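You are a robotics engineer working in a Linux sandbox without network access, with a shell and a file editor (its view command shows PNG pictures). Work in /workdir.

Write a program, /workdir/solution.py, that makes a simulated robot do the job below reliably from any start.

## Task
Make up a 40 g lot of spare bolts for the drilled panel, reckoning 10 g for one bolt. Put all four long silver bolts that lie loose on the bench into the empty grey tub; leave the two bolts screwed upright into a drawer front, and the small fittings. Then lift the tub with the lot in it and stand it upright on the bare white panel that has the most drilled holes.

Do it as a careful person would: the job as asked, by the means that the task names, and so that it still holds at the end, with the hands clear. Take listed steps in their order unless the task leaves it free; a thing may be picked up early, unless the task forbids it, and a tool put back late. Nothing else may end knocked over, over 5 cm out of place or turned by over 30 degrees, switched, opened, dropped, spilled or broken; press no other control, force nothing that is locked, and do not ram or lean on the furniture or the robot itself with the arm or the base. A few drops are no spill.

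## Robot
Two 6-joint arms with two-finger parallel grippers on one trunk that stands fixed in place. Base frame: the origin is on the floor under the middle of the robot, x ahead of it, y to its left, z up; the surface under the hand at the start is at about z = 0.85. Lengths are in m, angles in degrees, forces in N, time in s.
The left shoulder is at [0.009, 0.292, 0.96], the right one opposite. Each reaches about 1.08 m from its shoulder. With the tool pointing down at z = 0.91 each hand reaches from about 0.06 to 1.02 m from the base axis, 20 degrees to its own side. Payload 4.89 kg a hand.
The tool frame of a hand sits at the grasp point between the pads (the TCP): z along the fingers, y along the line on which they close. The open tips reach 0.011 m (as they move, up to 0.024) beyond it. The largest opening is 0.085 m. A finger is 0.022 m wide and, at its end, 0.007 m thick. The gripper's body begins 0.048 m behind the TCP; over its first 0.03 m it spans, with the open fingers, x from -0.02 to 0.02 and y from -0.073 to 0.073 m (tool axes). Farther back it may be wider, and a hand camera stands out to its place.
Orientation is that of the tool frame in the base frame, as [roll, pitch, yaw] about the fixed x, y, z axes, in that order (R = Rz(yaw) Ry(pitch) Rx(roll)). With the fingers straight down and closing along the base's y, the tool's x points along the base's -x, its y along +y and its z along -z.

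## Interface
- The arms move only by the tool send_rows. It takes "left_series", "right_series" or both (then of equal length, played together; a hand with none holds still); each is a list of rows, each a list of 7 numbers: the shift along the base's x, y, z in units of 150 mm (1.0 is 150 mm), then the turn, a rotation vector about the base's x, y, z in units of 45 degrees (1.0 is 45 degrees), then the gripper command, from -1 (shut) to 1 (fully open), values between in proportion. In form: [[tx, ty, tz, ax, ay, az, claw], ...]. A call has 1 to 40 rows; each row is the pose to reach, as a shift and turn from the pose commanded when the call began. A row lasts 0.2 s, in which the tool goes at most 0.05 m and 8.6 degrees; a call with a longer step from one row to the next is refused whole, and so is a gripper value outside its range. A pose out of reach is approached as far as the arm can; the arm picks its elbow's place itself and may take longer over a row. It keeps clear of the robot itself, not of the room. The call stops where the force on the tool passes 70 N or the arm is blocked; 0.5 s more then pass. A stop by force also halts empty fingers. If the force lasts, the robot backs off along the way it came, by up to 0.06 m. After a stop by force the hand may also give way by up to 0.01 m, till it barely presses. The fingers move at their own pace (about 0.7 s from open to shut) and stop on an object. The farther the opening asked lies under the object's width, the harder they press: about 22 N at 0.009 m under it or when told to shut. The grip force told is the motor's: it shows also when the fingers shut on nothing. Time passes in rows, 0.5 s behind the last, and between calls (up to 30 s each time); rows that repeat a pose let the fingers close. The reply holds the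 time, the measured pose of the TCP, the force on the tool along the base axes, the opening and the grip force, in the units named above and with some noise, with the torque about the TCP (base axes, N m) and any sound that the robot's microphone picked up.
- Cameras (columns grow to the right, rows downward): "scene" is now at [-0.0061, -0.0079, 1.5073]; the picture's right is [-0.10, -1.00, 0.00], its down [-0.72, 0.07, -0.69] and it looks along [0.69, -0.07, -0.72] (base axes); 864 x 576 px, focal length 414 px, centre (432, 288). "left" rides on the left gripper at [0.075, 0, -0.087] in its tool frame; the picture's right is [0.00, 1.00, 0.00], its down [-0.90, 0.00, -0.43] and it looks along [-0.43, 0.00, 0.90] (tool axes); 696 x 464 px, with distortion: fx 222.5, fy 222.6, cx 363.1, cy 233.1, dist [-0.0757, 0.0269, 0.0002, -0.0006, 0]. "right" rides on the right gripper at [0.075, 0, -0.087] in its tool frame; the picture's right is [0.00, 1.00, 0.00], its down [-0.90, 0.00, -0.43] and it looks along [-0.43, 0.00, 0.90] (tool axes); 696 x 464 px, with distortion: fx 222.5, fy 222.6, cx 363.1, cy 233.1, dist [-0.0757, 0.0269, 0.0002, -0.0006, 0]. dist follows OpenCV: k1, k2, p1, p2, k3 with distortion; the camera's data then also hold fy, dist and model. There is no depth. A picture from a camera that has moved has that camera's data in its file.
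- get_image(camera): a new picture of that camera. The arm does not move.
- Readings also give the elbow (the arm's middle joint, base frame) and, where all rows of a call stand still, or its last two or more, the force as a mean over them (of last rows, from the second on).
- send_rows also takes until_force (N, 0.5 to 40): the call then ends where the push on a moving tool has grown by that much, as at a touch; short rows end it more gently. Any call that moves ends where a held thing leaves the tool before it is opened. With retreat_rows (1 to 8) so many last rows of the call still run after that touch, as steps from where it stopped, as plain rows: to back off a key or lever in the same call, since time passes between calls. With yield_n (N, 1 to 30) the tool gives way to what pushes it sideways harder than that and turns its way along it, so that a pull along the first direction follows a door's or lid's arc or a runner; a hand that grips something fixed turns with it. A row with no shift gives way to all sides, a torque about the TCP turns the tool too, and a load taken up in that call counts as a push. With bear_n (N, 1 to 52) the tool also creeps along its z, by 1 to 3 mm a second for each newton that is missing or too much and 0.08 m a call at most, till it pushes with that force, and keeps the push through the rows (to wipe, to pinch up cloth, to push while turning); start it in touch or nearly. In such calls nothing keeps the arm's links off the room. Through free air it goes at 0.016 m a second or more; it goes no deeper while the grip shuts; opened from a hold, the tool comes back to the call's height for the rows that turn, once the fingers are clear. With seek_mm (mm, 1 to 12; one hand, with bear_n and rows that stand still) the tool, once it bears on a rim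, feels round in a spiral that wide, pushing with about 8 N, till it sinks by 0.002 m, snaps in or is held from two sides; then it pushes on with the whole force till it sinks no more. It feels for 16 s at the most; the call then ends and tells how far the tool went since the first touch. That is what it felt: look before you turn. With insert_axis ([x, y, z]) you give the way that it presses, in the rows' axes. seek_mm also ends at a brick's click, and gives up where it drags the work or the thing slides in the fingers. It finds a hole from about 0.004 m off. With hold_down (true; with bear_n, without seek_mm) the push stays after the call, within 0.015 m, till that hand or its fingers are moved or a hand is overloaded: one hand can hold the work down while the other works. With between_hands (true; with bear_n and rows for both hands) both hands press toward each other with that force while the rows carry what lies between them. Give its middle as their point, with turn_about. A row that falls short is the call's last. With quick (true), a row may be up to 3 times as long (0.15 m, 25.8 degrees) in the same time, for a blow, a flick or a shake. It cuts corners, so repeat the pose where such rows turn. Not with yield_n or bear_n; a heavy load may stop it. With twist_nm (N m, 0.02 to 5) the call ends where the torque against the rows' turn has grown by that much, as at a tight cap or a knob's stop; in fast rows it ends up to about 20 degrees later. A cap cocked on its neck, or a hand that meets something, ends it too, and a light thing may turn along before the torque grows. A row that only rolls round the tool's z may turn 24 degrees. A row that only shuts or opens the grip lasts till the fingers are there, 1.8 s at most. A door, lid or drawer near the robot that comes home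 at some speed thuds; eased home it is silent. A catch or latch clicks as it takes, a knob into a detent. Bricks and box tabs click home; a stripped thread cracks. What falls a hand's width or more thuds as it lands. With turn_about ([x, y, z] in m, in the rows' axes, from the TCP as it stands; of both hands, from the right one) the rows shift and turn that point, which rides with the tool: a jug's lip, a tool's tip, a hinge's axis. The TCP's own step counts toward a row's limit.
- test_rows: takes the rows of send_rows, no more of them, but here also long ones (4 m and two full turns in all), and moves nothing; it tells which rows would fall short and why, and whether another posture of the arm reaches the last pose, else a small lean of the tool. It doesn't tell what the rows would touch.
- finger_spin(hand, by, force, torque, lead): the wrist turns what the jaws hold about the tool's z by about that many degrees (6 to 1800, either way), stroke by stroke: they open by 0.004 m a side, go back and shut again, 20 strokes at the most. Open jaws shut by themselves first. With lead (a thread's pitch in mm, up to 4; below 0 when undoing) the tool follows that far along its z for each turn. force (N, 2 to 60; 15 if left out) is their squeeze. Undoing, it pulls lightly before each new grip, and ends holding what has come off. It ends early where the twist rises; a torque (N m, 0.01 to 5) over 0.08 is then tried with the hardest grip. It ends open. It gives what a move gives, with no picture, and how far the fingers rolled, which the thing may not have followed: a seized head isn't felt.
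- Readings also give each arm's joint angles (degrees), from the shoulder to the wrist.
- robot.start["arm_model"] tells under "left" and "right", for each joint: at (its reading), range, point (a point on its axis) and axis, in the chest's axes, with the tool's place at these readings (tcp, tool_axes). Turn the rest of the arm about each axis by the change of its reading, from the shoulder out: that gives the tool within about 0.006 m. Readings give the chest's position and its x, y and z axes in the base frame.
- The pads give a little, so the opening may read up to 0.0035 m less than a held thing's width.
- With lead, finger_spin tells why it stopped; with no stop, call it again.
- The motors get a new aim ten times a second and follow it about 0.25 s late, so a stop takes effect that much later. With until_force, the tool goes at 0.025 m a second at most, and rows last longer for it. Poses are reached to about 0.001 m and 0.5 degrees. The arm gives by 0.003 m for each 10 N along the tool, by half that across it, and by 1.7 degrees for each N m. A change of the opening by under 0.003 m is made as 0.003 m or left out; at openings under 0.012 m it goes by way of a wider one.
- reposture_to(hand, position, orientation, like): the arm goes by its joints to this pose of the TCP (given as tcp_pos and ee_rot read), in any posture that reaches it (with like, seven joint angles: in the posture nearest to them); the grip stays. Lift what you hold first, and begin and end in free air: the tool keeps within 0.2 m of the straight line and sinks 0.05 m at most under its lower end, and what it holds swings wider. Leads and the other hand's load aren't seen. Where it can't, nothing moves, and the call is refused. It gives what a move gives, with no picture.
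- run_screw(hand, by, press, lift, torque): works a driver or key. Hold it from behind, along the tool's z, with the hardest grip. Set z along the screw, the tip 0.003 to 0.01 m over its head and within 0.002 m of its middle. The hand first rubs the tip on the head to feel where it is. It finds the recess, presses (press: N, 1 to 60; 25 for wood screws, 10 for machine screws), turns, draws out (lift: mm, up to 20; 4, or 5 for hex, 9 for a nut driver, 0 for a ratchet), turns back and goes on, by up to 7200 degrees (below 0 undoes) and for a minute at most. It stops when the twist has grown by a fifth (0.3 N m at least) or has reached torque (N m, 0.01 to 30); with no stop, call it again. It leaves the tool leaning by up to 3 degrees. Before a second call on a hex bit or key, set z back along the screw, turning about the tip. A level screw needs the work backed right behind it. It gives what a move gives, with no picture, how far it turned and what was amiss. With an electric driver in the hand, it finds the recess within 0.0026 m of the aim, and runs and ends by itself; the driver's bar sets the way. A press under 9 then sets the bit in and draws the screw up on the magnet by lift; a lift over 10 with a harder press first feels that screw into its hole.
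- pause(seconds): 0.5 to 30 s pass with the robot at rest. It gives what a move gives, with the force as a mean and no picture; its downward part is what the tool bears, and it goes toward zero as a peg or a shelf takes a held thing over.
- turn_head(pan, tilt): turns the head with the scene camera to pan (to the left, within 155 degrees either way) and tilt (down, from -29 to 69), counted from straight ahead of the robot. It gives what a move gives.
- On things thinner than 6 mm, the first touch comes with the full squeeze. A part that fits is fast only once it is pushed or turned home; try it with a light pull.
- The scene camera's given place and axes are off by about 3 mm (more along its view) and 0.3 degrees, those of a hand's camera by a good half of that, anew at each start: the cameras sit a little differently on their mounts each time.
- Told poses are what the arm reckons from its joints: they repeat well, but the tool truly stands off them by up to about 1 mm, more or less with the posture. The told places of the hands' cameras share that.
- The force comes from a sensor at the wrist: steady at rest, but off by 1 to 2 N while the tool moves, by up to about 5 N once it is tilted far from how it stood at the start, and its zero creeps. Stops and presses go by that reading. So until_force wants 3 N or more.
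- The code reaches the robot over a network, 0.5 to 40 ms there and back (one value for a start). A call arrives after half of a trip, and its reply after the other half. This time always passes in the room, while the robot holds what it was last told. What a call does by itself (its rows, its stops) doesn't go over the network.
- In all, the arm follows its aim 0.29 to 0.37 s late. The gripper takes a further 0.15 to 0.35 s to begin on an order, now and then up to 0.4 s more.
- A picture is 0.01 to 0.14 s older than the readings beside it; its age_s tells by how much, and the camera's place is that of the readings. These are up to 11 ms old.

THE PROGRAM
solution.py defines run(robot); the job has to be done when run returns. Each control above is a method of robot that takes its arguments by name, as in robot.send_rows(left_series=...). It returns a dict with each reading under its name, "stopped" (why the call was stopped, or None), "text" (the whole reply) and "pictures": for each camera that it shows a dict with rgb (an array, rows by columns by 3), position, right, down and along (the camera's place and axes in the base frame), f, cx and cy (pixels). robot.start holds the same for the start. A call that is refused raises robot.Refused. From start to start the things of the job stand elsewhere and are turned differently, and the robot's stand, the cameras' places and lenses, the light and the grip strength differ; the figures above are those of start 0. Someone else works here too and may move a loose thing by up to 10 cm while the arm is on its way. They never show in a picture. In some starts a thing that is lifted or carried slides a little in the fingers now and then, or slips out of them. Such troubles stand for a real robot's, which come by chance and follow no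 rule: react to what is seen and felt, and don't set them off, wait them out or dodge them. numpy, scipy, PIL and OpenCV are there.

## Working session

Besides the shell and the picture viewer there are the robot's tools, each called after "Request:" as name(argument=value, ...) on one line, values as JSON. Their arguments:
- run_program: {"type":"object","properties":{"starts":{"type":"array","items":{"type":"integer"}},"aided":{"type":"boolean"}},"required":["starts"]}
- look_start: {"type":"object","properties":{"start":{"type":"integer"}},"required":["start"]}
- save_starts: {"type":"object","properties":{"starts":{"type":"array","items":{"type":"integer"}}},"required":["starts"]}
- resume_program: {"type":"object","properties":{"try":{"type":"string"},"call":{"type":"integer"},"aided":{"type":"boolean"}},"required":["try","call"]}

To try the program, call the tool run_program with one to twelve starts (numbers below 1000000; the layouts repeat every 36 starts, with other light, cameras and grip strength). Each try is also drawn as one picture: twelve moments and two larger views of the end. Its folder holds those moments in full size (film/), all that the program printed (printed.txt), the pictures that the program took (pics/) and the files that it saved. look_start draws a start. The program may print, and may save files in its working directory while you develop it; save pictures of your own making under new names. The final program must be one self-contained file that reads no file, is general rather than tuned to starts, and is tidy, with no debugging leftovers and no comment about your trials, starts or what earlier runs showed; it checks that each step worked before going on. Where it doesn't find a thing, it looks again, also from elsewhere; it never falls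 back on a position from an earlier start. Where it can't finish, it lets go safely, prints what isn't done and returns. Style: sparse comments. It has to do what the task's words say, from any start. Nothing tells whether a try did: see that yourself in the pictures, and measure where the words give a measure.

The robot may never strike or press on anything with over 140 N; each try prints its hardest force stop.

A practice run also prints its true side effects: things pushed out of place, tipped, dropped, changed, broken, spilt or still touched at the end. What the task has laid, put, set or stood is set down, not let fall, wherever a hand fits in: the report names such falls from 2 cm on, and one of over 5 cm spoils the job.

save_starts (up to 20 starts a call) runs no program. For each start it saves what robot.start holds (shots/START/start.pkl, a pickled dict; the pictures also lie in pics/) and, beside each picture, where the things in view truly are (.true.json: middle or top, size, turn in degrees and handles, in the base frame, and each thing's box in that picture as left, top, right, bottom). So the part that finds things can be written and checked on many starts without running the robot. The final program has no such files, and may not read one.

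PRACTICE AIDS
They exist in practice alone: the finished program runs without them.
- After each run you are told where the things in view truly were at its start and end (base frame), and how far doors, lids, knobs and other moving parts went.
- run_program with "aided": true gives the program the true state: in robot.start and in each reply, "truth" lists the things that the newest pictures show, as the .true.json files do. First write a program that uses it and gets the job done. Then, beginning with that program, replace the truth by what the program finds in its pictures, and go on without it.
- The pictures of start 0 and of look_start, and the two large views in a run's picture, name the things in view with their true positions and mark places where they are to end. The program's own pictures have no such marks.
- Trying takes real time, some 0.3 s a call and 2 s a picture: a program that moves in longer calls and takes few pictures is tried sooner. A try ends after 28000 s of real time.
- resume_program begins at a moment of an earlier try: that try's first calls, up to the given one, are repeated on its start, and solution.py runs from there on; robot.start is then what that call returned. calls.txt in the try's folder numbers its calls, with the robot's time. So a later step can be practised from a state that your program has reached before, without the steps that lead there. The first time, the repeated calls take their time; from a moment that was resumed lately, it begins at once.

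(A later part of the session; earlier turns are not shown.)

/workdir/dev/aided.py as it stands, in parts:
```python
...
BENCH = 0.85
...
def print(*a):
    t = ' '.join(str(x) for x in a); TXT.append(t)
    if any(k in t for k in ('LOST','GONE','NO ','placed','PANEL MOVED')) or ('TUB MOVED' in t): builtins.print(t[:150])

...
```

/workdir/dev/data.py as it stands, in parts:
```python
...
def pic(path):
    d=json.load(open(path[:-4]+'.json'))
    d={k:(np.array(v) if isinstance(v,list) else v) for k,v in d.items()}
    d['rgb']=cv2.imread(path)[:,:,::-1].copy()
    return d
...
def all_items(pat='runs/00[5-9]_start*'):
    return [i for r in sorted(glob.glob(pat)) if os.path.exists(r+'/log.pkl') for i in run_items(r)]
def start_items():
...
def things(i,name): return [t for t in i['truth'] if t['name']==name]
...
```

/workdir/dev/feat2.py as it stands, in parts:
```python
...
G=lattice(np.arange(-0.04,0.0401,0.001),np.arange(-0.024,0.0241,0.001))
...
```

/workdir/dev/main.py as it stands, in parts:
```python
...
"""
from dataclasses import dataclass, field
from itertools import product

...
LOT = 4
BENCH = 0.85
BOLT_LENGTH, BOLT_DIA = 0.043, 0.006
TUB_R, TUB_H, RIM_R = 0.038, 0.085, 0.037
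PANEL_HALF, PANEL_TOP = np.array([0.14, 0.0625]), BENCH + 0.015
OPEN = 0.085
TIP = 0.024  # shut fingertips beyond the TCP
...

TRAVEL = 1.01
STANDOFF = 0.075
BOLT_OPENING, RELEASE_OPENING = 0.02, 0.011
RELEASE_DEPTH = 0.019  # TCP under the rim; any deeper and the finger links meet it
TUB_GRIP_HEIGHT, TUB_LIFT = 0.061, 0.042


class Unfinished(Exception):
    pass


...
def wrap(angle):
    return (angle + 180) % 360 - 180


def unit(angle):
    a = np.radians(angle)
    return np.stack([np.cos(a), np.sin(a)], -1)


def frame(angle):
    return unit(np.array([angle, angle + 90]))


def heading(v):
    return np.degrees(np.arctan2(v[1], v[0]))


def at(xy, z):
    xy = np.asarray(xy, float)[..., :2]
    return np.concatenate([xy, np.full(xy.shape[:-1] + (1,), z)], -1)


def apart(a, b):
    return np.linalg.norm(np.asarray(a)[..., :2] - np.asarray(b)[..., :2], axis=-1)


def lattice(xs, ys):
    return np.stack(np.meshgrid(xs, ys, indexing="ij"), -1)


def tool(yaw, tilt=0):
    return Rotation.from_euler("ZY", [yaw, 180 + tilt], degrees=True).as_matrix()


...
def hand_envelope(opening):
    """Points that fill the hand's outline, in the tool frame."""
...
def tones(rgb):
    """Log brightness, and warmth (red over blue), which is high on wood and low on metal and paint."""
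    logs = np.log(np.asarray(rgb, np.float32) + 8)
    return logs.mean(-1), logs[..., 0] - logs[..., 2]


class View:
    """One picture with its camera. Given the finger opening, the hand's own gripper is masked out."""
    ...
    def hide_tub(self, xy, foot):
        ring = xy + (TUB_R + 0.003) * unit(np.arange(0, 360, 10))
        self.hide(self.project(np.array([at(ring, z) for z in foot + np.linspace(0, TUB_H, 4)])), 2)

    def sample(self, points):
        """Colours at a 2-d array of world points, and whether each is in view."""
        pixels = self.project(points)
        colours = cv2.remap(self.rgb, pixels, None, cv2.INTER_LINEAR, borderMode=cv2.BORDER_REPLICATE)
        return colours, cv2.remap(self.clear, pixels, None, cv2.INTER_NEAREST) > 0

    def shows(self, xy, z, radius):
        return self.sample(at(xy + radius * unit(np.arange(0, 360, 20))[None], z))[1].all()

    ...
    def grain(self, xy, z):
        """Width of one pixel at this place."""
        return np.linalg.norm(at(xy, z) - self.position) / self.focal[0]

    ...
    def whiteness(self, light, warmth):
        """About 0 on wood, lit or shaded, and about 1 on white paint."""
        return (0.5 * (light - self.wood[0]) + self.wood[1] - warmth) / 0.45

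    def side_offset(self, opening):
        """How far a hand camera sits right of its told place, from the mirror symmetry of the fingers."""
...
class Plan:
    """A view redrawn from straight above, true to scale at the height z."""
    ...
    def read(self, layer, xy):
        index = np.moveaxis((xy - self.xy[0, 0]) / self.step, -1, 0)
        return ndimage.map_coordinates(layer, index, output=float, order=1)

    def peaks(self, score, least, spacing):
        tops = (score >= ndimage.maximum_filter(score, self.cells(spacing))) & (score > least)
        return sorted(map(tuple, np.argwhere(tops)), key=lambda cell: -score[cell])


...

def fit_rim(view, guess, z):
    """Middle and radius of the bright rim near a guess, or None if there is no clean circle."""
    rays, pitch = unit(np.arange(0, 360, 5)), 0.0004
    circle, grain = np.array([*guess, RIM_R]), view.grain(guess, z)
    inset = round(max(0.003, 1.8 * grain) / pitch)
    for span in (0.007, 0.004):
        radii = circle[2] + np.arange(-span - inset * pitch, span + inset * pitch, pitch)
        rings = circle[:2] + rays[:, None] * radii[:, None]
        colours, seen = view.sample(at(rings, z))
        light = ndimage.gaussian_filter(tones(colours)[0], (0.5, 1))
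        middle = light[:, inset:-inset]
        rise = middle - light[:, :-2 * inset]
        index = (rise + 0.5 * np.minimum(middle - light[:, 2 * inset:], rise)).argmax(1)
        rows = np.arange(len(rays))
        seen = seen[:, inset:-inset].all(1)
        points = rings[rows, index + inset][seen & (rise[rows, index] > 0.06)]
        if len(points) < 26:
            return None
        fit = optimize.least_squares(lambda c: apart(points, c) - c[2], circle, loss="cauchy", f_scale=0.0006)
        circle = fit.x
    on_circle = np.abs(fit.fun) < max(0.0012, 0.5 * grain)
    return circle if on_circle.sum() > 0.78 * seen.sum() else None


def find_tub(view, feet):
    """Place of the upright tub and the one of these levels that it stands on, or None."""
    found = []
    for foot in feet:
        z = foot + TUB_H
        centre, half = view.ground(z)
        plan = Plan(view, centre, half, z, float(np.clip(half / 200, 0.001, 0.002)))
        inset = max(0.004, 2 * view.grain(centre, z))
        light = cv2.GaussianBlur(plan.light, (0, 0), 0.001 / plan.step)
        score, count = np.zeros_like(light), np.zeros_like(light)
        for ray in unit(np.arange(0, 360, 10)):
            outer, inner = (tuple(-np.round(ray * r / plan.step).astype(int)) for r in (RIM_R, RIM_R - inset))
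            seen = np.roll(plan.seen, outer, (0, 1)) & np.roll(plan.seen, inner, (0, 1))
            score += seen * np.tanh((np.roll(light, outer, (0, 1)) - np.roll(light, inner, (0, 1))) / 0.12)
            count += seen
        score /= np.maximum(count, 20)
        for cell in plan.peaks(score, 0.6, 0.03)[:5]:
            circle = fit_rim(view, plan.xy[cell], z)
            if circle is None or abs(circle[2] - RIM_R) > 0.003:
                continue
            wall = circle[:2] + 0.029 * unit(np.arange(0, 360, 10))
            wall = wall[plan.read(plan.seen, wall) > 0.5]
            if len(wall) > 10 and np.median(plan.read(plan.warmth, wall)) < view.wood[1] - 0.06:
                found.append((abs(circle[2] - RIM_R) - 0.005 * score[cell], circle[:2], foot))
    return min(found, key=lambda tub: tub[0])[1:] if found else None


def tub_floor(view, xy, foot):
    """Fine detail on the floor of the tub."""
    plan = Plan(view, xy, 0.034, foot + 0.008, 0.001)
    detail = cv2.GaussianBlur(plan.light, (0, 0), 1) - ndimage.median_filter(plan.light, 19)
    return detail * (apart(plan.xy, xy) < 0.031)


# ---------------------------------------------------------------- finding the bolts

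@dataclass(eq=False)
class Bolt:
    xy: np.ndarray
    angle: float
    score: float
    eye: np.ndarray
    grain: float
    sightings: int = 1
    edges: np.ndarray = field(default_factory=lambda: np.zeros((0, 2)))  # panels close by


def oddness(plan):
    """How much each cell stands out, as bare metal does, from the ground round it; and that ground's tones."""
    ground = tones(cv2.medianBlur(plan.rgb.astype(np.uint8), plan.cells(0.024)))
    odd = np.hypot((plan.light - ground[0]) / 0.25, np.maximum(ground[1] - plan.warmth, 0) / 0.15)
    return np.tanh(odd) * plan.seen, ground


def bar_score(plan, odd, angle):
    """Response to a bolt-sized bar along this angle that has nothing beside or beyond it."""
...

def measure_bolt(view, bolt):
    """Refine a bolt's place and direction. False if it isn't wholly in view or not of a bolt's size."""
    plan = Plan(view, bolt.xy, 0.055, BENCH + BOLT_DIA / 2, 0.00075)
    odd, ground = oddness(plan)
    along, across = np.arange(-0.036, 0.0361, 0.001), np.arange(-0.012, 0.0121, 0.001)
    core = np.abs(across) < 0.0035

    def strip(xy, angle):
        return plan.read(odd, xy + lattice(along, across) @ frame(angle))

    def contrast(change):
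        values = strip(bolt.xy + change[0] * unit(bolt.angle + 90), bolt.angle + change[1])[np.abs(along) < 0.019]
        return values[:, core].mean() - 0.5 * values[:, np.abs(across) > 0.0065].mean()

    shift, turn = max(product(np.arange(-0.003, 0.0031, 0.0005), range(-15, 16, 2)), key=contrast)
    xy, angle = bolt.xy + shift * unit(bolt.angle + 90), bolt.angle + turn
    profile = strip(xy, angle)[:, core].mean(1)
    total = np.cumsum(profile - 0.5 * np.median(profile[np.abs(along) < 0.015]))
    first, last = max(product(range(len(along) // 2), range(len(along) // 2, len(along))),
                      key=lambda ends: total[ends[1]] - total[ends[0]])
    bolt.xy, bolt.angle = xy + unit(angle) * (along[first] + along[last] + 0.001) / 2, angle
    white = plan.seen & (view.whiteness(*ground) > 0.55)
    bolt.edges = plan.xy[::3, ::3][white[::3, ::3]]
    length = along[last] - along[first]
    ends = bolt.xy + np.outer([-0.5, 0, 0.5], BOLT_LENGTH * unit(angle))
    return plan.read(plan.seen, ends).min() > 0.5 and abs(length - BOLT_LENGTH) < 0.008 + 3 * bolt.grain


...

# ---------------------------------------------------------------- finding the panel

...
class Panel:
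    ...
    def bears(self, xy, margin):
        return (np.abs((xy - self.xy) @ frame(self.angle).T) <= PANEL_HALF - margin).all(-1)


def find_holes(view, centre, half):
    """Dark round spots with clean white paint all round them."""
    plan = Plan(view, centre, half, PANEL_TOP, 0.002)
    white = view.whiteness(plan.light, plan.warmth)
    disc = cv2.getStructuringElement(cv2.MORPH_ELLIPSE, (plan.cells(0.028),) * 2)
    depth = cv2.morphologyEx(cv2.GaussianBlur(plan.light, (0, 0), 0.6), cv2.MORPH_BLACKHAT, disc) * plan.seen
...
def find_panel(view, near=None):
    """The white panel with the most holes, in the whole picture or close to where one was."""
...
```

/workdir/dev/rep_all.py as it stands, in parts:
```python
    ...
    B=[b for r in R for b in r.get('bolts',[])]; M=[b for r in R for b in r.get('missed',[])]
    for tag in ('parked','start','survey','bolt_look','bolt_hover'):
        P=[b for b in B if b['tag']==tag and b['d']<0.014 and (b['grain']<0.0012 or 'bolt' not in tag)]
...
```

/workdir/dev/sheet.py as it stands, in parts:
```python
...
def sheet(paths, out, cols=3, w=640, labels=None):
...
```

```bash
cd /workdir && cat > dev/feat6.py <<'EOF'
import sys; sys.path.insert(0,'dev')
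import warnings; warnings.filterwarnings('ignore')
from feat2 import *
real=lambda c:c['tag']=='start' and 0.11<c['d']<0.13 and c['score']>0.58 and c['xy'][0]<0.75
N=[c for c in N if not real(c)]; P=[c for c in P if c['ok']]
def parts(c):
    l,w=tones(c['col']); r=ringm&c['seen']
    if r.sum()<50: r=ringm
    f=c['f']; cool=np.median(w[r])-w
    th=min(np.percentile(cool[(V<0.0045)&(np.abs(G[...,0]-u)<0.005)],80) for u in(-0.011,0,0.011))
    return np.array([(f['cool90']-f['cool10'])/0.2,f['wh90']/0.35,(1-f['wrel'])/0.32,-f['l0']/0.65,np.subtract(*np.percentile(l[r],[90,10]))/0.75,(0.14-th)/0.07,f['ringodd']/0.21,(0.5-f['score'])/0.14,(1-f['seen'])/0.25])
A=np.array([parts(c) for c in P]); B=np.array([parts(c) for c in N])
names='wspread wh90 wrel l0 lspread thirds ringodd score unseen'.split()
close=np.array([c['tag'] in('bolt_look','bolt_hover') and c['grain']<0.00125 for c in P]); parked=np.array([c['tag']=='parked' for c in P]); ncl=np.array([c['grain']<0.0014 for c in N])
def rep(keep,label):
    a,b=A[:,keep].max(1),B[:,keep].max(1)
    print(f'{label:22s} strict miss {np.sum(a>=1)} (parked {np.sum(a[parked]>=1)}, close {np.sum(a[close]>=1)}/{close.sum()}) false {np.sum(b<1)} | loose miss close {np.sum(a[close]>=1.8)} false close {np.sum(b[ncl]<1.8)} all {np.sum(b<1.8)}')
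allk=list(range(9)); rep(allk,'all')
for k in allk: rep([j for j in allk if j!=k],'-'+names[k])
rep([0,2,3,4,5,7,8],'-wh90 -ringodd')
rep([0,2,4,5,7,8],'-wh90 -ringodd -l0')
np.set_printoptions(precision=2,suppress=True,linewidth=170)
for c,a in zip(P,A):
    if a.max()>=1 and (c['tag']=='parked' or c['tag'][:4]=='bolt'): print(c['path'],c['tag'],round(c['grain']*1000,2),np.round(c['xy'],2),a)
EOF
python dev/feat6.py
```

```text
all                    strict miss 48 (parked 2, close 4/86) false 6 | loose miss close 1 false close 53 all 574
-wspread               strict miss 44 (parked 2, close 4/86) false 12 | loose miss close 1 false close 70 all 742
-wh90                  strict miss 45 (parked 2, close 4/86) false 10 | loose miss close 1 false close 101 all 1091
-wrel                  strict miss 46 (parked 2, close 2/86) false 32 | loose miss close 1 false close 60 all 762
-l0                    strict miss 48 (parked 2, close 4/86) false 6 | loose miss close 1 false close 53 all 604
-lspread               strict miss 48 (parked 2, close 4/86) false 7 | loose miss close 1 false close 61 all 641
-thirds                strict miss 35 (parked 1, close 3/86) false 15 | loose miss close 1 false close 77 all 1107
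-ringodd               strict miss 47 (parked 1, close 4/86) false 12 | loose miss close 1 false close 53 all 590
-score                 strict miss 37 (parked 2, close 4/86) false 14 | loose miss close 1 false close 53 all 574
-unseen                strict miss 42 (parked 2, close 4/86) false 17 | loose miss close 1 false close 54 all 592
-wh90 -ringodd         strict miss 44 (parked 1, close 4/86) false 20 | loose miss close 1 false close 105 all 1115
-wh90 -ringodd -l0     strict miss 44 (parked 1, close 4/86) false 21 | loose miss close 1 false close 105 all 1152
runs/005_start4/pics/016_left.png bolt_look 1.27 [0.72 0.33] [ 1.12  0.37  0.36  0.13  0.77 -1.42  0.62 -0.14  0.  ]
runs/005_start4/pics/041_left.png bolt_look 1.11 [0.72 0.33] [ 0.63  0.4   1.24  0.84  0.32 -0.37  0.66 -0.83  0.  ]
runs/006_start2/pics/049_right.png bolt_hover 0.9 [ 0.6  -0.19] [ 0.42  0.22  1.12  0.71  0.33 -1.31  0.54 -1.2   0.38]
runs/006_start3/pics/007_scene.png parked 2.54 [0.7  0.23] [ 0.46  0.39  0.31 -0.16  0.16  1.03  0.64  0.09  0.  ]
runs/006_start3/pics/025_right.png bolt_hover 1.16 [ 0.6  -0.14] [ 0.34  0.32  0.28 -0.1   0.1   1.48  0.26 -1.61  0.  ]
runs/006_start7/pics/007_scene.png parked 2.99 [ 0.69 -0.22] [ 0.46  0.59 -0.09  0.06  0.24 -1.37  1.05 -0.37  0.  ]
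runs/006_start7/pics/074_left.png bolt_look 1.2 [0.7  0.22] [0.2  0.21 0.1  0.02 0.09 2.47 0.48 0.96 1.85]
runs/006_start8/pics/065_left.png bolt_look 1.28 [0.34 0.72] [0.13 0.3  0.47 0.3  0.16 1.73 0.48 1.75 0.8 ]
```

```bash
cd /workdir && cat > dev/ev_map.py <<'EOF'
import sys; sys.path.insert(0,'dev')
from data import *; from main import *; from sheet import *
it=[i for i in all_items() if i['tag']=='parked']+[i for i in start_items() if i['cam']=='scene'][10:18]
ims=[]
for i in it:
    v=View(pic(i['path'])); T=things(i,'glue tub')[0]; P=things(i,'drilled panel')[0]
    tub=np.array(T['centre'][:2]); panel=Panel(np.array(P['centre'][:2]),P['yaw'],6)
    plan=Plan(v,np.array([0.3,0]),0.9,BENCH,0.005)
    before=plan.seen.copy(); v.hide_tub(tub,BENCH); plan=Plan(v,np.array([0.3,0]),0.9,BENCH,0.005)
    light,warmth=tones(cv2.medianBlur(plan.rgb.astype(np.uint8),5))
    wood=plan.seen&(np.abs(light-v.wood[0])<0.4)&(np.abs(warmth-v.wood[1])<0.14)
    low=wood|(before&~plan.seen)|panel.bears(plan.xy,-0.025)
    labels=ndimage.label(ndimage.distance_transform_edt(low)*plan.step>0.045)[0]
    main=labels==np.bincount(labels[(labels>0)&(apart(plan.xy,[0,0])<1.0)]).argmax()
    gate=ndimage.distance_transform_edt(~main)*plan.step<0.13
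    room=ndimage.distance_transform_edt(wood)*plan.step
    im=plan.rgb[:,:,::-1].astype(np.uint8).copy(); im[~plan.seen]//=3
    im[wood]=im[wood]*0.7+np.array([0,70,0]); im[main]=im[main]*0.6+np.array([100,0,0]); im[main&(room>0.06)]=(255,255,0)
    im[gate&~ndimage.binary_erosion(gate)]=(0,0,255)
    ims.append(np.ascontiguousarray(im[::-1,::-1][:220]))
sheet(ims,'dev/s1.png',cols=5,w=361,labels=[i['run'][-8:] for i in it])
EOF
python dev/ev_map.py
```

```text
(no output)
```

View /workdir/dev/s1.png

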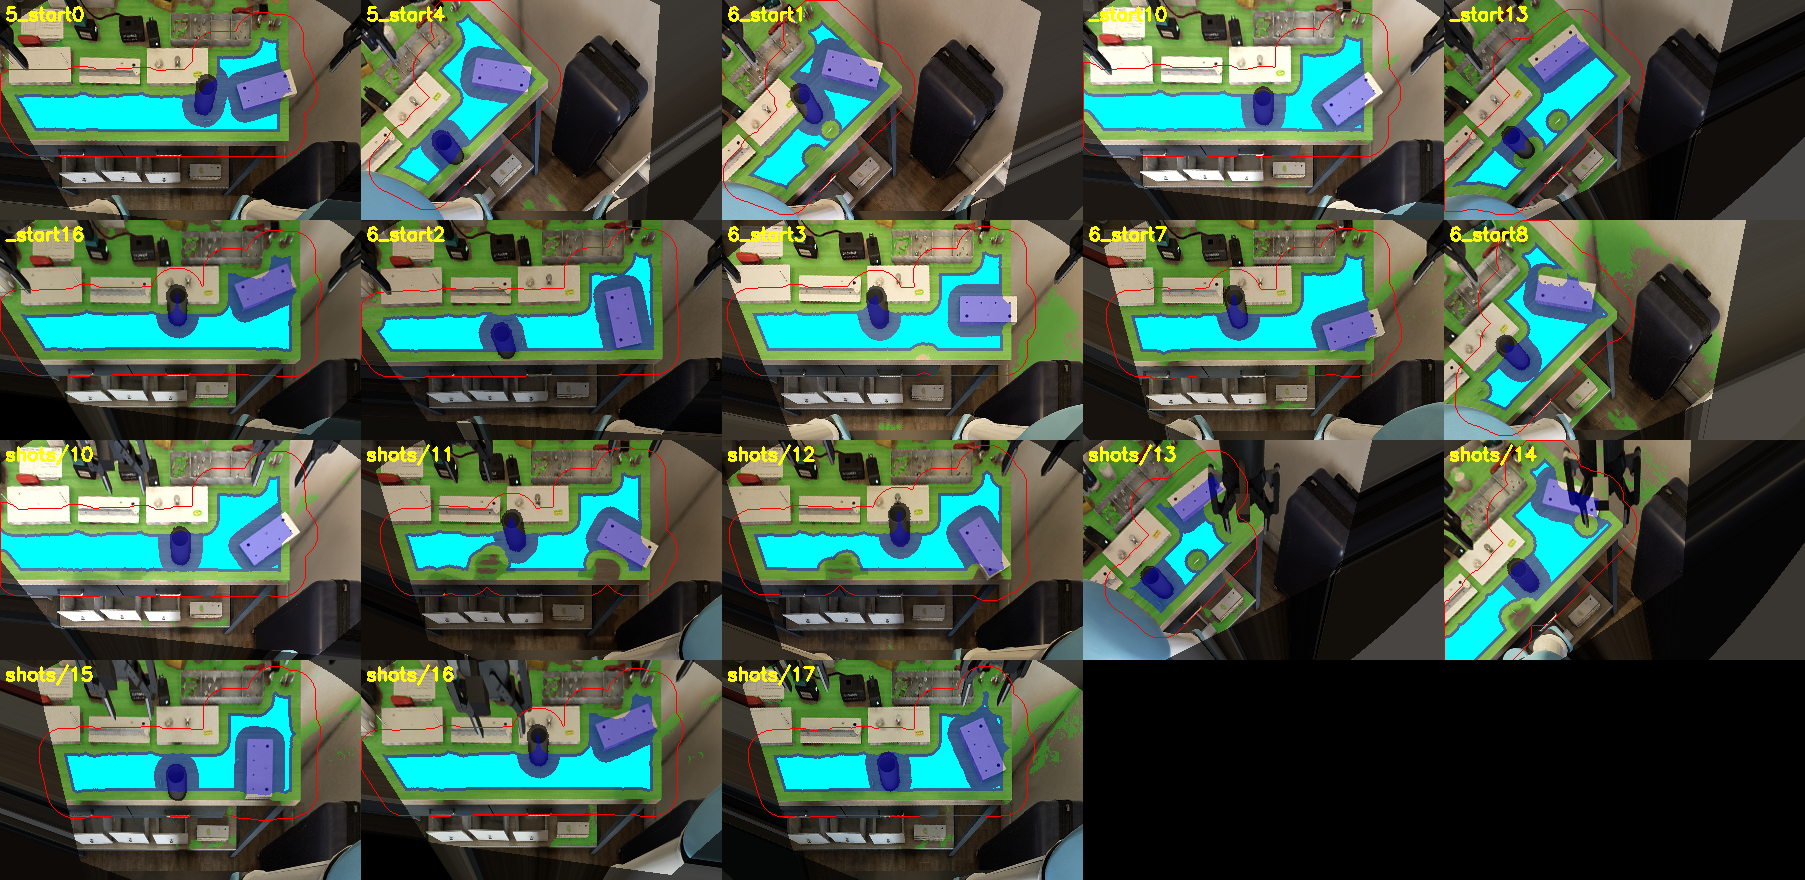

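```bash
cd /workdir && cp dev/main.py dev/main_half.py && python - <<'EOF'
s=open('dev/main.py').read()

s=s.replace("from dataclasses import dataclass, field\n","from dataclasses import dataclass\n")
s=s.replace('''TRAVEL = 1.01
STANDOFF = 0.075
BOLT_OPENING, RELEASE_OPENING = 0.02, 0.011
RELEASE_DEPTH = 0.019  # TCP under the rim; any deeper and the finger links meet it
TUB_GRIP_HEIGHT, TUB_LIFT = 0.061, 0.042


class Unfinished(Exception):
    pass
''','''TRAVEL, LOOKOUT = 1.01, 1.06
STANDOFF = 0.07
BOLT_OPENING, RELEASE_OPENING, TUB_SQUEEZE = 0.02, 0.011, 0.06
RELEASE_DEPTH = 0.019  # TCP under the rim; any deeper and the finger links meet it
TUB_GRIP_HEIGHT, TUB_LIFT = 0.065, 0.042
ATTEMPTS = 24


class Mishap(Exception):
    """A step went wrong in a way that another attempt may mend."""


class Unfinished(Exception):
    """The job cannot be completed."""
''')

s=s.replace('''def fit_rim(view, guess, z):''','''def fit_rim(view, guess, z, least=26):''').replace("if len(points) < 26:","if len(points) < least:")
s=s.replace('''def find_tub(view, feet):
    """Place of the upright tub and the one of these levels that it stands on, or None."""''','''def find_tub(view, feet, near=None):
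    """Place of the upright tub and the one of these levels that it stands on, or None."""''')
s=s.replace('''        score /= np.maximum(count, 20)
''','''        score /= np.maximum(count, 20)
        if near is not None:
            score *= apart(plan.xy, near) < 0.16
''')

a=s.index("@dataclass(eq=False)\nclass Bolt"); b=s.index("def oddness")
s=s[:a]+'''@dataclass(eq=False)
class Bolt:
    xy: np.ndarray
    angle: float
    grain: float
    doubt: float


'''+s[b:]
s=s.replace('''ground round it; and that ground's tones."""''','''ground round it."""''')
s=s.replace("    return np.tanh(odd) * plan.seen, ground\n","    return np.tanh(odd) * plan.seen\n")
a=s.index("def measure_bolt"); b=s.index("# ---------------------------------------------------------------- finding the panel")
s=s[:a]+'''def measure_bolt(view, xy, angle):
    """Refined place and direction of a bar, or None if it isn't wholly in view or not of a bolt's length."""
    plan = Plan(view, xy, 0.055, BOLT_LEVEL, 0.00075)
    odd = oddness(plan)
    along, across = np.arange(-0.036, 0.0361, 0.001), np.arange(-0.012, 0.0121, 0.001)
    core = np.abs(across) < 0.0035

    def strip(shift, turn):
        return plan.read(odd, xy + shift * unit(angle + 90) + lattice(along, across) @ frame(angle + turn))

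    def contrast(change):
        values = strip(*change)[np.abs(along) < 0.019]
        return values[:, core].mean() - 0.5 * values[:, np.abs(across) > 0.0065].mean()

    shift, turn = max(product(np.arange(-0.003, 0.0031, 0.0005), range(-15, 16, 2)), key=contrast)
    profile = strip(shift, turn)[:, core].mean(1)
    total = np.cumsum(profile - 0.5 * np.median(profile[np.abs(along) < 0.015]))
    half = len(along) // 2
    first, last = along[total[:half].argmin()], along[half + total[half:].argmax()]
    middle = xy + shift * unit(angle + 90) + unit(angle + turn) * (first + last + 0.001) / 2
    ends = middle + np.outer([-0.5, 0, 0.5], BOLT_LENGTH * unit(angle + turn))
    fits = abs(last - first - BOLT_LENGTH) < 0.008 + 3 * view.grain(xy, BOLT_LEVEL)
    return (middle, angle + turn) if fits and plan.read(plan.seen, ends).min() > 0.5 else None


def doubts(view, xy, angle):
    """How far a bar is from bare metal that lies alone on even wood: on its ground, and on itself. 1 is the limit."""
    local = lattice(np.arange(-0.04, 0.0401, 0.001), np.arange(-0.02, 0.0201, 0.001))
    colours, seen = view.sample(at(xy + local @ frame(angle), BOLT_LEVEL))
    light, warmth = tones(colours)
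    gap = np.hypot(np.maximum(np.abs(local[..., 0]) - 0.019, 0), local[..., 1])
    ring = (gap > 0.01) & (gap < 0.018)
    if seen[ring].mean() < 0.4:
        return np.inf, np.inf
    lights, warmths, whites = (np.percentile(layer[ring & seen], [10, 50, 90])
                               for layer in (light, warmth, view.whiteness(light, warmth)))
    ground = max(np.ptp(warmths) / 0.2, np.ptp(lights) / 0.75, (whites[2] - whites[1]) / 0.35,
                 (1 - warmths[1] / view.wood[1]) / 0.32, (view.wood[0] - lights[1]) / 0.65,
                 (1 - seen[ring].mean()) / 0.25)
    thirds = [(gap < 0.0045) & (np.abs(local[..., 0] - middle) < 0.005) for middle in (-0.011, 0, 0.011)]
    metal = min(np.percentile(warmths[1] - warmth[third], 80) for third in thirds)
    return ground, (0.14 - metal) / 0.07


def find_bolts(view, allowed, near=None):
    """Bolt-like things on the allowed part of the bench, in the whole picture or close to a place."""
    centre, half = view.ground(BOLT_LEVEL) if near is None else (near, 0.17)
    plan = Plan(view, centre, half, BOLT_LEVEL, float(np.clip(half / 250, 0.001, 0.002)))
    odd, angles = oddness(plan), np.arange(0, 180, 12)
    scores = np.array([bar_score(plan, odd, angle) for angle in angles])
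    best, bolts = scores.max(0), []
    for cell in plan.peaks(best, 0.28, 0.04):
        rough = plan.xy[cell], angles[scores[:, cell[0], cell[1]].argmax()]
        fine = allowed(rough[0]) and doubts(view, *rough)[0] < 2.5 and measure_bolt(view, *rough)
        if fine:
            doubt = max(*doubts(view, *fine), (0.5 - best[cell]) / 0.14)
            bolts.append(Bolt(*fine, view.grain(fine[0], BOLT_LEVEL), doubt))
    return [bolt for bolt in bolts if bolt.doubt < 1.8]


'''+s[b:]
s=s.replace("BOLT_LENGTH, BOLT_DIA = 0.043, 0.006","BOLT_LENGTH, BOLT_LEVEL = 0.043, BENCH + 0.003")
s=s.replace('''        return (np.abs((xy - self.xy) @ frame(self.angle).T) <= PANEL_HALF - margin).all(-1)
''','''        return (np.abs((xy - self.xy) @ frame(self.angle).T) <= PANEL_HALF - margin).all(-1)

    def spots(self):
        """Places for the tub, from the middle outward."""
        offsets = sorted(product([0, 0.03, -0.03, 0.055, -0.055, 0.08, -0.08], [0, 0.01, -0.01]),
                         key=lambda offset: abs(offset[0]) + 6 * abs(offset[1]))
        return self.xy + np.array(offsets) @ frame(self.angle)
''')
s+='''

# ---------------------------------------------------------------- the open part of the bench

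class Bench:
    """The stretch of bare wood that is clear enough to work over, from a head picture."""

    def __init__(self, view, tub, panel):
        plan = Plan(view, np.array([0.3, 0]), 0.9, BENCH, 0.005)
        light, warmth = tones(cv2.medianBlur(plan.rgb.astype(np.uint8), 5))
        wood = plan.seen & (np.abs(light - view.wood[0]) < 0.4) & (np.abs(warmth - view.wood[1]) < 0.14)
        low = ndimage.binary_closing(wood, iterations=2)
        if tub is not None:
            low |= ~plan.seen & (apart(plan.xy, tub) < 0.17)
        if panel is not None:
            low |= panel.bears(plan.xy, -0.025)
        labels = ndimage.label(ndimage.distance_transform_edt(low, plan.step) > 0.045)[0]
        sizes = np.bincount(labels[(labels > 0) & (apart(plan.xy, [0, 0]) < 1)], minlength=labels.max() + 1)
        core = (sizes > 0.25 * sizes.max())[labels]
        roomy = core & (ndimage.distance_transform_edt(wood, plan.step) > TUB_R + 0.022)
        self.core, self.roomy = (plan.xy[::4, ::4][mask[::4, ::4]] for mask in (core, roomy))

    def includes(self, xy):
        return (apart(self.core, xy) < 0.13).any()

    def tour(self, start):
        """Evenly spread places to look from, the nearest first."""
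        stops = []
        for xy in sorted(self.core, key=lambda xy: apart(xy, start)):
            if apart(xy, start) < 0.6 and all(apart(xy, stop) > 0.14 for stop in stops):
                stops.append(xy)
        return stops


# ---------------------------------------------------------------- the arms

class Hand:
    def __init__(self, robot, readings, name):
        self.robot, self.readings, self.name = robot, readings, name
        self.base = np.add(readings["arm_model"][name]["point"][0], readings["chest position"])
        self.side = np.sign(self.base[1])
        self.opening = OPEN
        self.taken = None  # where the load was gripped, and the height it is carried at
        self.camera_offsets = []

    @property
    def position(self):
        return np.array(self.readings[f"{self.name}_tcp_pos"], float)

    @property
    def rotation(self):
        return Rotation.from_euler("xyz", self.readings[f"{self.name}_ee_rot"], degrees=True)

    @property
    def angles(self):
        axes = self.rotation.as_matrix()
        yaw = heading(axes[:, 1]) - 90
        return yaw, heading([-axes[2, 2], -axes[:2, 2] @ unit(yaw)])

    @property
    def width(self):
        return self.readings[f"{self.name}_grip_width"]

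    @property
    def gripping(self):
        return self.width > self.opening + 0.0025

    def azimuth(self, position, yaw=0, tilt=0):
        """Direction of the upright plane in which the arm works for this pose."""
        wrist = position[:2] - 0.242 * tool(yaw, tilt)[:2, 2] - self.base[:2]
        return heading(wrist) + self.side * np.degrees(np.arcsin(0.127 / max(np.linalg.norm(wrist), 0.127)))

    def twist(self, position, yaw, tilt):
        return wrap(yaw - self.azimuth(position, yaw, tilt))

    def forearm_end(self, position, yaw, tilt):
        """Where the forearm ends in the arm's plane: outward and upward from the shoulder."""
        outward, along = unit(self.azimuth(position, yaw, tilt)), tool(yaw, tilt)[:, 2]
        wrist, link = position - 0.242 * along - self.base, np.array([-along[2], along[:2] @ outward])
        return np.array([wrist[:2] @ outward, wrist[2]]) - 0.1 * link / np.linalg.norm(link)

    def reaches(self, position, yaw=None, tilt=0):
        yaw = self.azimuth(position) if yaw is None else yaw
        out, up = self.forearm_end(position, yaw, tilt)
        return (out > 0.03 and up > 0.05 and 0.2 < np.hypot(out, up) < 0.805
                and abs(self.twist(position, yaw, tilt)) < 160)

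    def send(self, rows, **options):
        """Play rows of shift and turn with the present opening, and return why they were stopped, if they were."""
        series = [[*map(float, row), 2 * self.opening / OPEN - 1] for row in rows]
        self.readings.update(self.robot.send_rows(**{f"{self.name}_series": series}, **options))
        return self.readings["stopped"]

    def move(self, position, yaw=None, tilt=None, opening=None, speed=0.2, touch=None):
        """Go in a straight line. With a touch force, stop at a contact and tell whether there was one."""
        start, (yaw_now, tilt_now) = self.position, self.angles
        yaw, tilt = yaw_now if yaw is None else yaw, tilt_now if tilt is None else tilt
        self.opening = self.opening if opening is None else opening
        first, last = (np.array([*p, self.azimuth(p, y, t) + self.twist(p, y, t), t])
                       for p, y, t in ((start, yaw_now, tilt_now), (position, yaw, tilt)))
        steps = 1 + int(max(np.linalg.norm(position - start) / (0.2 * speed), np.hypot(*(last - first)[3:]) / 8))
        path = np.linspace(first, last, steps + 1)[1:]
        for index in range(0, steps, 20):
            rows = [[*(pose[:3] - self.position) / 0.15,
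                     *(Rotation.from_matrix(tool(*pose[3:])) * self.rotation.inv()).as_rotvec(degrees=True) / 45]
                    for pose in path[index:index + 20]]
            stopped = self.send(rows, **({"until_force": touch} if touch else {}))
            if self.taken and not self.gripping:
                raise Mishap("the load slipped out")
            if stopped and touch:
                return True
            if stopped:
                raise Mishap(stopped)
        if np.linalg.norm(self.position - position) > 0.006:
            raise Mishap("the hand fell short")
        return False

    def set_fingers(self, opening):
        self.opening = opening
        self.send(np.zeros((2, 6)))

    def take(self, opening, narrowest, widest, height):
        """Grip, check by the width that the right thing is held, and lift it to this height."""
        self.set_fingers(opening)
        if not narrowest < self.width < widest:
            raise Mishap("the grip missed")
        self.taken = self.position, self.angles, height
        self.move(at(self.position, height), speed=0.08)

    def let_go(self, opening):
        self.taken = None
        self.set_fingers(opening)

    def withdraw(self):
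        """Put back what is held, open, and rise clear of everything."""
        if self.taken and self.gripping:
            position, angles, height = self.taken
            with suppress(Mishap):
                self.move(at(self.position, height), speed=0.1)
                self.move(at(position, height), *angles, speed=0.1)
                self.move(position - [0, 0, 0.003], touch=4)
        self.let_go(OPEN if self.opening > BOLT_OPENING else max(self.opening, RELEASE_OPENING))
        self.move(at(self.position, max(self.position[2], TRAVEL)), speed=0.1)

    def park(self, aside=False):
        goal = at(self.base[:2] + 0.35 * unit(25 * self.side * aside), 1.2)
        if np.linalg.norm(self.position - goal) > 0.02:
            if self.position[2] < LOOKOUT:
                self.move(at(self.position, LOOKOUT), tilt=0)
            self.move(goal, 0, 0, OPEN)

    def look(self):
        view = View(self.robot.get_image(camera=self.name)["pictures"][self.name], self.width)
        if not self.taken:
            self.camera_offsets.append(view.side_offset(self.width))
        view.position += np.median(self.camera_offsets or [0]) * view.axes[0]
        return view


@dataclass
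class Grasp:
    """A leaning pinch near one end of a bolt, so that the other end hangs low into the tub."""
    hand: Hand
    bolt: Bolt
    turn: float
    tilt: float

    @property
    def yaw(self):
        return self.bolt.angle + self.turn

    def point(self, back=0):
        corner = self.bolt.xy + 0.011 * unit(self.bolt.angle + (180 if self.turn > 90 else 0))
        return at(corner, BENCH) + tool(self.yaw, self.tilt) @ [0.011, 0, -TIP - back]

    def reachable(self):
        low = [self.point(), self.point(STANDOFF)]
        high = [at(point, TRAVEL) for point in low]
        return (all(self.hand.reaches(point, self.yaw, self.tilt) for point in low + high)
                and self.hand.reaches(high[1], self.yaw))

    def clearance(self, tub, foot):
        hand = hand_envelope(BOLT_OPENING) @ tool(self.yaw, self.tilt).T
        points = np.vstack([hand + self.point(back) for back in (0, STANDOFF / 2, STANDOFF)])
        return np.hypot(np.maximum(apart(points, tub) - TUB_R, 0), np.maximum(points[:, 2] - foot - TUB_H, 0)).min()


# ---------------------------------------------------------------- the job

class Job:
    def __init__(self, robot):
        self.robot, readings = robot, dict(robot.start)
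        self.hands = [Hand(robot, readings, name) for name in ("left", "right")]
        self.gaze = readings["head pan, tilt"]
        self.tub, self.foot, self.floor = None, BENCH, None
        self.bench = self.panel = None
        self.bolts, self.failures = [], []
        self.sure = self.likely = 0  # bolts known to be in the tub by two signs, and by one

    # -- looking

    def head_view(self):
        return View(self.robot.get_image(camera="scene")["pictures"]["scene"])

    def use(self, hand):
        for other in self.hands:
            if other is not hand:
                other.park(aside=True)
        return hand

    def nearest_hand(self, xy):
        return min(self.hands, key=lambda hand: apart(hand.base, xy))

    def look_over(self, xy):
        hand = self.use(self.nearest_hand(xy))
        outward, distance = unit(heading(xy - hand.base[:2])), np.clip(apart(xy, hand.base) - 0.03, 0.3, 0.8)
        position = at(hand.base[:2] + distance * outward, LOOKOUT)
        hand.move(position, hand.azimuth(position), 0, OPEN)
        return hand.look()

    def spot_tub(self, view, anywhere=False):
        """Update the tub's place if this view shows it, and mask it out of the view."""
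        close = view.position[2] < BENCH + 0.31
        found = find_tub(view, (BENCH, PANEL_TOP) if close else (self.foot,), None if anywhere else self.tub)
        if found and (self.tub is None or apart(found[0], self.tub) > 0.015
                      or view.grain(found[0], found[1] + TUB_H) < 0.001):
            self.tub, self.foot = found
        if self.tub is not None:
            view.hide_tub(self.tub, self.foot)
        return found is not None

    def spot_panel(self, view, anywhere=False):
        found = find_panel(view, None if anywhere else self.panel)
        if found is None or found.holes < (4 if anywhere else 2):
            return False
        self.panel = found
        return True

    def spot_bolts(self, view, near=None):
        """Update the list of loose bolts, and return those that this view shows."""
        shown = []
        for seen in find_bolts(view, self.bench.includes, near):
            known = next((bolt for bolt in self.bolts if apart(bolt.xy, seen.xy) < 0.02), None)
            if known and seen.grain < 1.5 * known.grain:
                known.angle += wrap(2 * (seen.angle - known.angle)) / 2
                known.xy, known.grain, known.doubt = seen.xy, seen.grain, min(seen.doubt, known.doubt)
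            elif not known and seen.doubt < 1.15 and len(self.failures_at(seen.xy)) < 5:
                self.bolts.append(known := seen)
            shown += [known] if known else []
        return shown

    def search(self, found, start=None):
        """Look at the bench from the head, then from the hands, till found() holds."""
        for hand in self.hands:
            hand.park()
        for turn in (0, 35, -35):
            if turn:
                self.robot.turn_head(pan=self.gaze[0] + turn, tilt=45)
            view = self.head_view()
            if turn:
                self.robot.turn_head(pan=self.gaze[0], tilt=self.gaze[1])
            tub_shown = self.spot_tub(view, anywhere=True)
            self.spot_panel(view, anywhere=True)
            if not turn or tub_shown:
                self.bench = Bench(view, self.tub, self.panel)
            self.spot_bolts(view)
            if found():
                return True
        start = 0.65 * unit(self.gaze[0]) if start is None else start
        for xy in self.bench.tour(start):
            view = self.look_over(xy)
            self.spot_tub(view)
            if self.panel is None:
                self.spot_panel(view, anywhere=True)
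            self.spot_bolts(view)
            if found():
                return True
        return False

    def centre_over_tub(self, hand, height, twist, tilt=0, ahead=0):
        """Bring the hand over the tub by its own camera, and return the last view."""
        for _ in range(6):
            aim = self.tub
            yaw = hand.azimuth(aim) + twist
            position = at(aim + ahead * unit(yaw), height)
            if not hand.reaches(position, yaw, tilt):
                raise Mishap("the tub is out of reach")
            hand.move(position, yaw, tilt, speed=0.15)
            view = hand.look()
            if self.spot_tub(view):
                if apart(aim, self.tub) < 0.002:
                    return view
            elif not (self.spot_tub(self.head_view(), anywhere=True) and apart(aim, self.tub) > 0.002):
                hand.move(position, yaw - np.copysign(90, twist), 0)
                if not self.spot_tub(hand.look()):
                    break
        self.tub = None
        raise Mishap("the tub is lost from sight")

    def tub_has_gained(self):
        """Look into the tub, always from the same side, and tell whether its floor has changed."""
        hand = self.use(self.nearest_hand(self.tub))
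        hand.opening = OPEN
        view = self.centre_over_tub(hand, TRAVEL + self.foot - BENCH, 80 * hand.side, ahead=0.06)
        before, self.floor = self.floor, tub_floor(view, self.tub, self.foot)
        return before is not None and floor_change(before, self.floor) > 30

    # -- the bolts

    def failures_at(self, xy):
        return [grasp for place, grasp in self.failures if apart(place, xy) < 0.02]

    def plan_grasp(self, bolt, tub):
        """The best way to take this bolt to a tub at that place, or None."""
        best, choice = np.inf, None
        for hand, end, skew, tilt in product(self.hands, (0, 180), (0, 20, -20), (35, 45, 25)):
            grasp = Grasp(hand, bolt, end + skew, tilt)
            if not (hand.reaches(at(tub, TRAVEL)) and grasp.reachable()):
                continue
            clearance = grasp.clearance(tub, self.foot)
            stretch = max(np.linalg.norm(hand.forearm_end(point, grasp.yaw, lean))
                          for point, lean in ((grasp.point(STANDOFF), tilt), (at(tub, TRAVEL), 0)))
            repeats = sum(old is not None and old.hand is hand and abs(wrap(old.yaw - grasp.yaw)) < 10
                          for old in self.failures_at(bolt.xy))
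            cost = (abs(tilt - 35) / 10 + abs(skew) / 15 + 100 * max(0, 0.025 - clearance) + 2 * repeats
                    + abs(hand.twist(grasp.point(), grasp.yaw, tilt)) / 200 + 5 * max(0, stretch - 0.65))
            if clearance > 0.006 and cost < best:
                best, choice = cost, grasp
        return choice

    def inspect(self, bolt):
        """Take a close look at a bolt and at how the tub stands to it; tell whether the bolt is there."""
        grasp = self.plan_grasp(bolt, self.tub)
        if grasp:
            self.use(grasp.hand).move(at(grasp.point(STANDOFF), TRAVEL), grasp.yaw, 0, 0.05)
        view = grasp.hand.look() if grasp else self.look_over(bolt.xy)
        if not self.spot_tub(view) and apart(self.tub, bolt.xy) < 0.26:
            self.spot_tub(self.head_view())
        if bolt in self.spot_bolts(view, bolt.xy):
            return True
        self.failures.append((bolt.xy, grasp))
        return False

    def take_bolt(self, grasp):
        hand, bolt = self.use(grasp.hand), grasp.bolt
        self.failures.append((bolt.xy, grasp))
        above = at(grasp.point(STANDOFF), TRAVEL)
        if apart(hand.position, above) > 0.02:
            hand.move(above, grasp.yaw, 0)
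        hand.move(above - [0, 0, 0.02], grasp.yaw, grasp.tilt, BOLT_OPENING)
        if hand.move(grasp.point(STANDOFF), touch=5):
            raise Mishap("something is in the way")
        view = hand.look()
        self.spot_tub(view)
        if bolt not in self.spot_bolts(view, bolt.xy) or grasp.clearance(self.tub, self.foot) < 0.003:
            raise Mishap("the bolt or the tub has moved")
        if hand.move(grasp.point() + [0, 0, 0.012], grasp.yaw, touch=5):
            raise Mishap("something is in the way")
        hand.move(grasp.point() - [0, 0, 0.005], touch=4)
        if hand.position[2] > grasp.point()[2] + 0.003:
            raise Mishap("the fingers did not get down to the bench")
        hand.move(hand.position + [0, 0, 0.001])
        hand.take(0, 0.004, 0.0085, TRAVEL)
        self.failures.pop()

    def release_in_tub(self, hand):
        twist = np.clip(hand.twist(self.tub, hand.angles[0], 0), -130, 130)
        for _ in range(3):
            self.centre_over_tub(hand, TRAVEL + self.foot - BENCH, twist)
            above, rim = hand.position, self.foot + TUB_H
            hand.move(at(self.tub, rim - RELEASE_DEPTH), touch=4)
            circle = fit_rim(hand.look(), self.tub, rim, least=12)
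            if hand.position[2] < rim + 0.005 and circle is not None:
                hand.let_go(RELEASE_OPENING)
                return above
            hand.move(above, speed=0.1)
        raise Mishap("the bolt does not go into the tub")

    def add_bolt(self, bolt):
        grasp = None
        try:
            if not self.inspect(bolt):
                return
            grasp = self.plan_grasp(bolt, self.tub)
            if grasp:
                self.take_bolt(grasp)
                above = self.release_in_tub(grasp.hand)
        finally:
            self.bolts.remove(bolt)
        if grasp is None:
            self.shift_tub(lambda spot: self.plan_grasp(bolt, spot))
            return
        self.likely += 1
        grasp.hand.move(above, speed=0.1)
        if self.tub_has_gained():
            self.likely, self.sure = self.likely - 1, self.sure + 1

    # -- the tub

    def carry_height(self):
        return BENCH + TUB_GRIP_HEIGHT + TUB_LIFT

    def plan_carry(self, origin, goals):
        """A hand and a tilt with which the tub gets from there to the best of these goals, or None."""
        for goal, tilt, hand in product(goals, (0, -25), sorted(self.hands, key=lambda h: apart(h.base, goals[0]))):
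            if hand.reaches(at(origin, TRAVEL), tilt=tilt) and hand.reaches(at(goal, self.carry_height()), tilt=tilt):
                return hand, tilt
        return None

    def take_tub(self, hand, tilt):
        self.use(hand).opening = OPEN
        self.centre_over_tub(hand, self.foot + 0.14, 0, tilt)
        if hand.move(at(self.tub, self.foot + TUB_GRIP_HEIGHT), touch=5):
            raise Mishap("a finger met the rim")
        hand.take(TUB_SQUEEZE, 2 * TUB_R - 0.006, 2 * TUB_R + 0.004, self.carry_height())

    def carry_tub(self, hand, xy):
        hand.move(at(xy, self.carry_height()), hand.azimuth(xy), speed=0.1)

    def set_tub_down(self, hand, level):
        if not hand.move(at(hand.position, level + TUB_GRIP_HEIGHT - 0.006), touch=4):
            raise Mishap("there is nothing under the tub")
        self.tub, self.foot = hand.position[:2], level
        hand.let_go(OPEN)
        hand.move(at(self.tub, level + 0.13), speed=0.1)

    def shift_tub(self, suits):
        """Stand the tub on the nearest free spot of the bench that suits."""
        self.search(lambda: True)
        for spot in sorted(self.bench.roomy, key=lambda xy: apart(xy, self.tub)):
            if apart(spot, self.tub) < 0.06 or any(apart(spot, bolt.xy) < 0.11 for bolt in self.bolts):
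                continue
            carry = self.plan_carry(self.tub, [spot])
            if carry and suits(spot):
                self.take_tub(*carry)
                self.carry_tub(carry[0], spot)
                self.set_tub_down(carry[0], BENCH)
                self.tub_has_gained()
                return
        raise Unfinished("no place for the tub lets an arm go on")

    def place_tub(self):
        """Carry the tub to the panel, and tell whether it is seen to stand there."""
        view = self.look_over(self.panel.xy)
        self.spot_tub(view)
        self.spot_panel(view)
        carry = self.plan_carry(self.tub, self.panel.spots())
        if carry is None:
            self.shift_tub(lambda spot: self.plan_carry(spot, self.panel.spots()))
            return False
        hand, tilt = carry
        self.take_tub(hand, tilt)
        for _ in range(4):
            aim = next((xy for xy in self.panel.spots() if hand.reaches(at(xy, self.carry_height()), tilt=tilt)), None)
            if aim is None:
                raise Mishap("the panel is out of reach")
            self.carry_tub(hand, aim)
            for camera in (hand.look, self.head_view):
                view = camera()
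                view.hide_tub(aim, BENCH + TUB_LIFT)
                if self.spot_panel(view):
                    break
            else:
                raise Mishap("the panel is lost from sight")
            if self.panel.bears(aim, TUB_R + 0.012):
                break
        else:
            raise Mishap("the tub does not come to rest over the panel")
        self.set_tub_down(hand, PANEL_TOP)
        hand.move(at(self.tub - 0.03 * unit(hand.angles[0]), 1.03))
        view = hand.look()
        upright = self.spot_tub(view)
        self.spot_panel(view)
        return upright and self.foot == PANEL_TOP and self.panel.bears(self.tub, TUB_R - 0.005)

    # -- the order of work

    def step(self):
        """Do the next thing that is needed, and tell whether the job is done."""
        if self.tub is None and not self.search(lambda: self.tub is not None):
            raise Unfinished("the upright tub is not to be found")
        if self.floor is None:
            self.tub_has_gained()
        if self.sure < LOT and (self.bolts or self.search(lambda: self.bolts, self.tub)):
            self.add_bolt(min(self.bolts, key=lambda bolt: (bolt.doubt > 0.8, apart(bolt.xy, self.tub))))
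            return False
        if self.sure + self.likely < LOT:
            raise Unfinished("no more loose bolts are to be found")
        if not self.search(lambda: self.panel, self.tub):
            raise Unfinished("the drilled panel is not to be found")
        return self.place_tub()

    def recover(self):
        """Free the hands, look afresh, and see whether a bolt that slipped has landed in the tub."""
        bolt_slipped = any(hand.taken and hand.opening == 0 and not hand.gripping for hand in self.hands)
        for hand in self.hands:
            hand.withdraw()
        self.tub = None
        if self.search(lambda: self.tub is not None) and bolt_slipped:
            self.likely += self.tub_has_gained()

    def do(self):
        trouble = None
        for _ in range(ATTEMPTS):
            try:
                if trouble:
                    self.recover()
                    trouble = None
                if self.step():
                    return
            except Mishap as mishap:
                print(f"Trying again: {mishap}.")
                trouble = mishap
        raise Unfinished("too many attempts failed")

    def clear_hands(self):
        for hand in self.hands:
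            with suppress(Mishap, self.robot.Refused):
                if hand.taken or hand.position[2] < TRAVEL - 0.005:
                    hand.withdraw()
                hand.park()


def run(robot):
    job = Job(robot)
    try:
        job.do()
        print("Done: the tub with the four bolts stands on the drilled panel.")
    except (Unfinished, robot.Refused) as reason:
        print(f"Not done: {reason}. {job.sure + job.likely} of {LOT} bolts are in the tub, "
              "and the tub is not seen to stand on the drilled panel.")
    finally:
        job.clear_hands()
'''
s=s.replace("from dataclasses import dataclass\n","from contextlib import suppress\nfrom dataclasses import dataclass\n")
s=s.replace('''    return detail * (apart(plan.xy, xy) < 0.031)
''','''    return detail * (apart(plan.xy, xy) < 0.031)


def floor_change(before, after):
    """Area in square millimetres over which two pictures of the floor differ, once they are lined up."""
    return min((np.abs(after - np.roll(before, shift, (0, 1))) > 0.15).sum() for shift in product(range(-2, 3), repeat=2))
''')
open('dev/main.py','w').write(s)
EOF
python -c "import sys; sys.path.insert(0,'dev'); import main" && wc -l dev/main.py
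```

```text
981 dev/main.py
```

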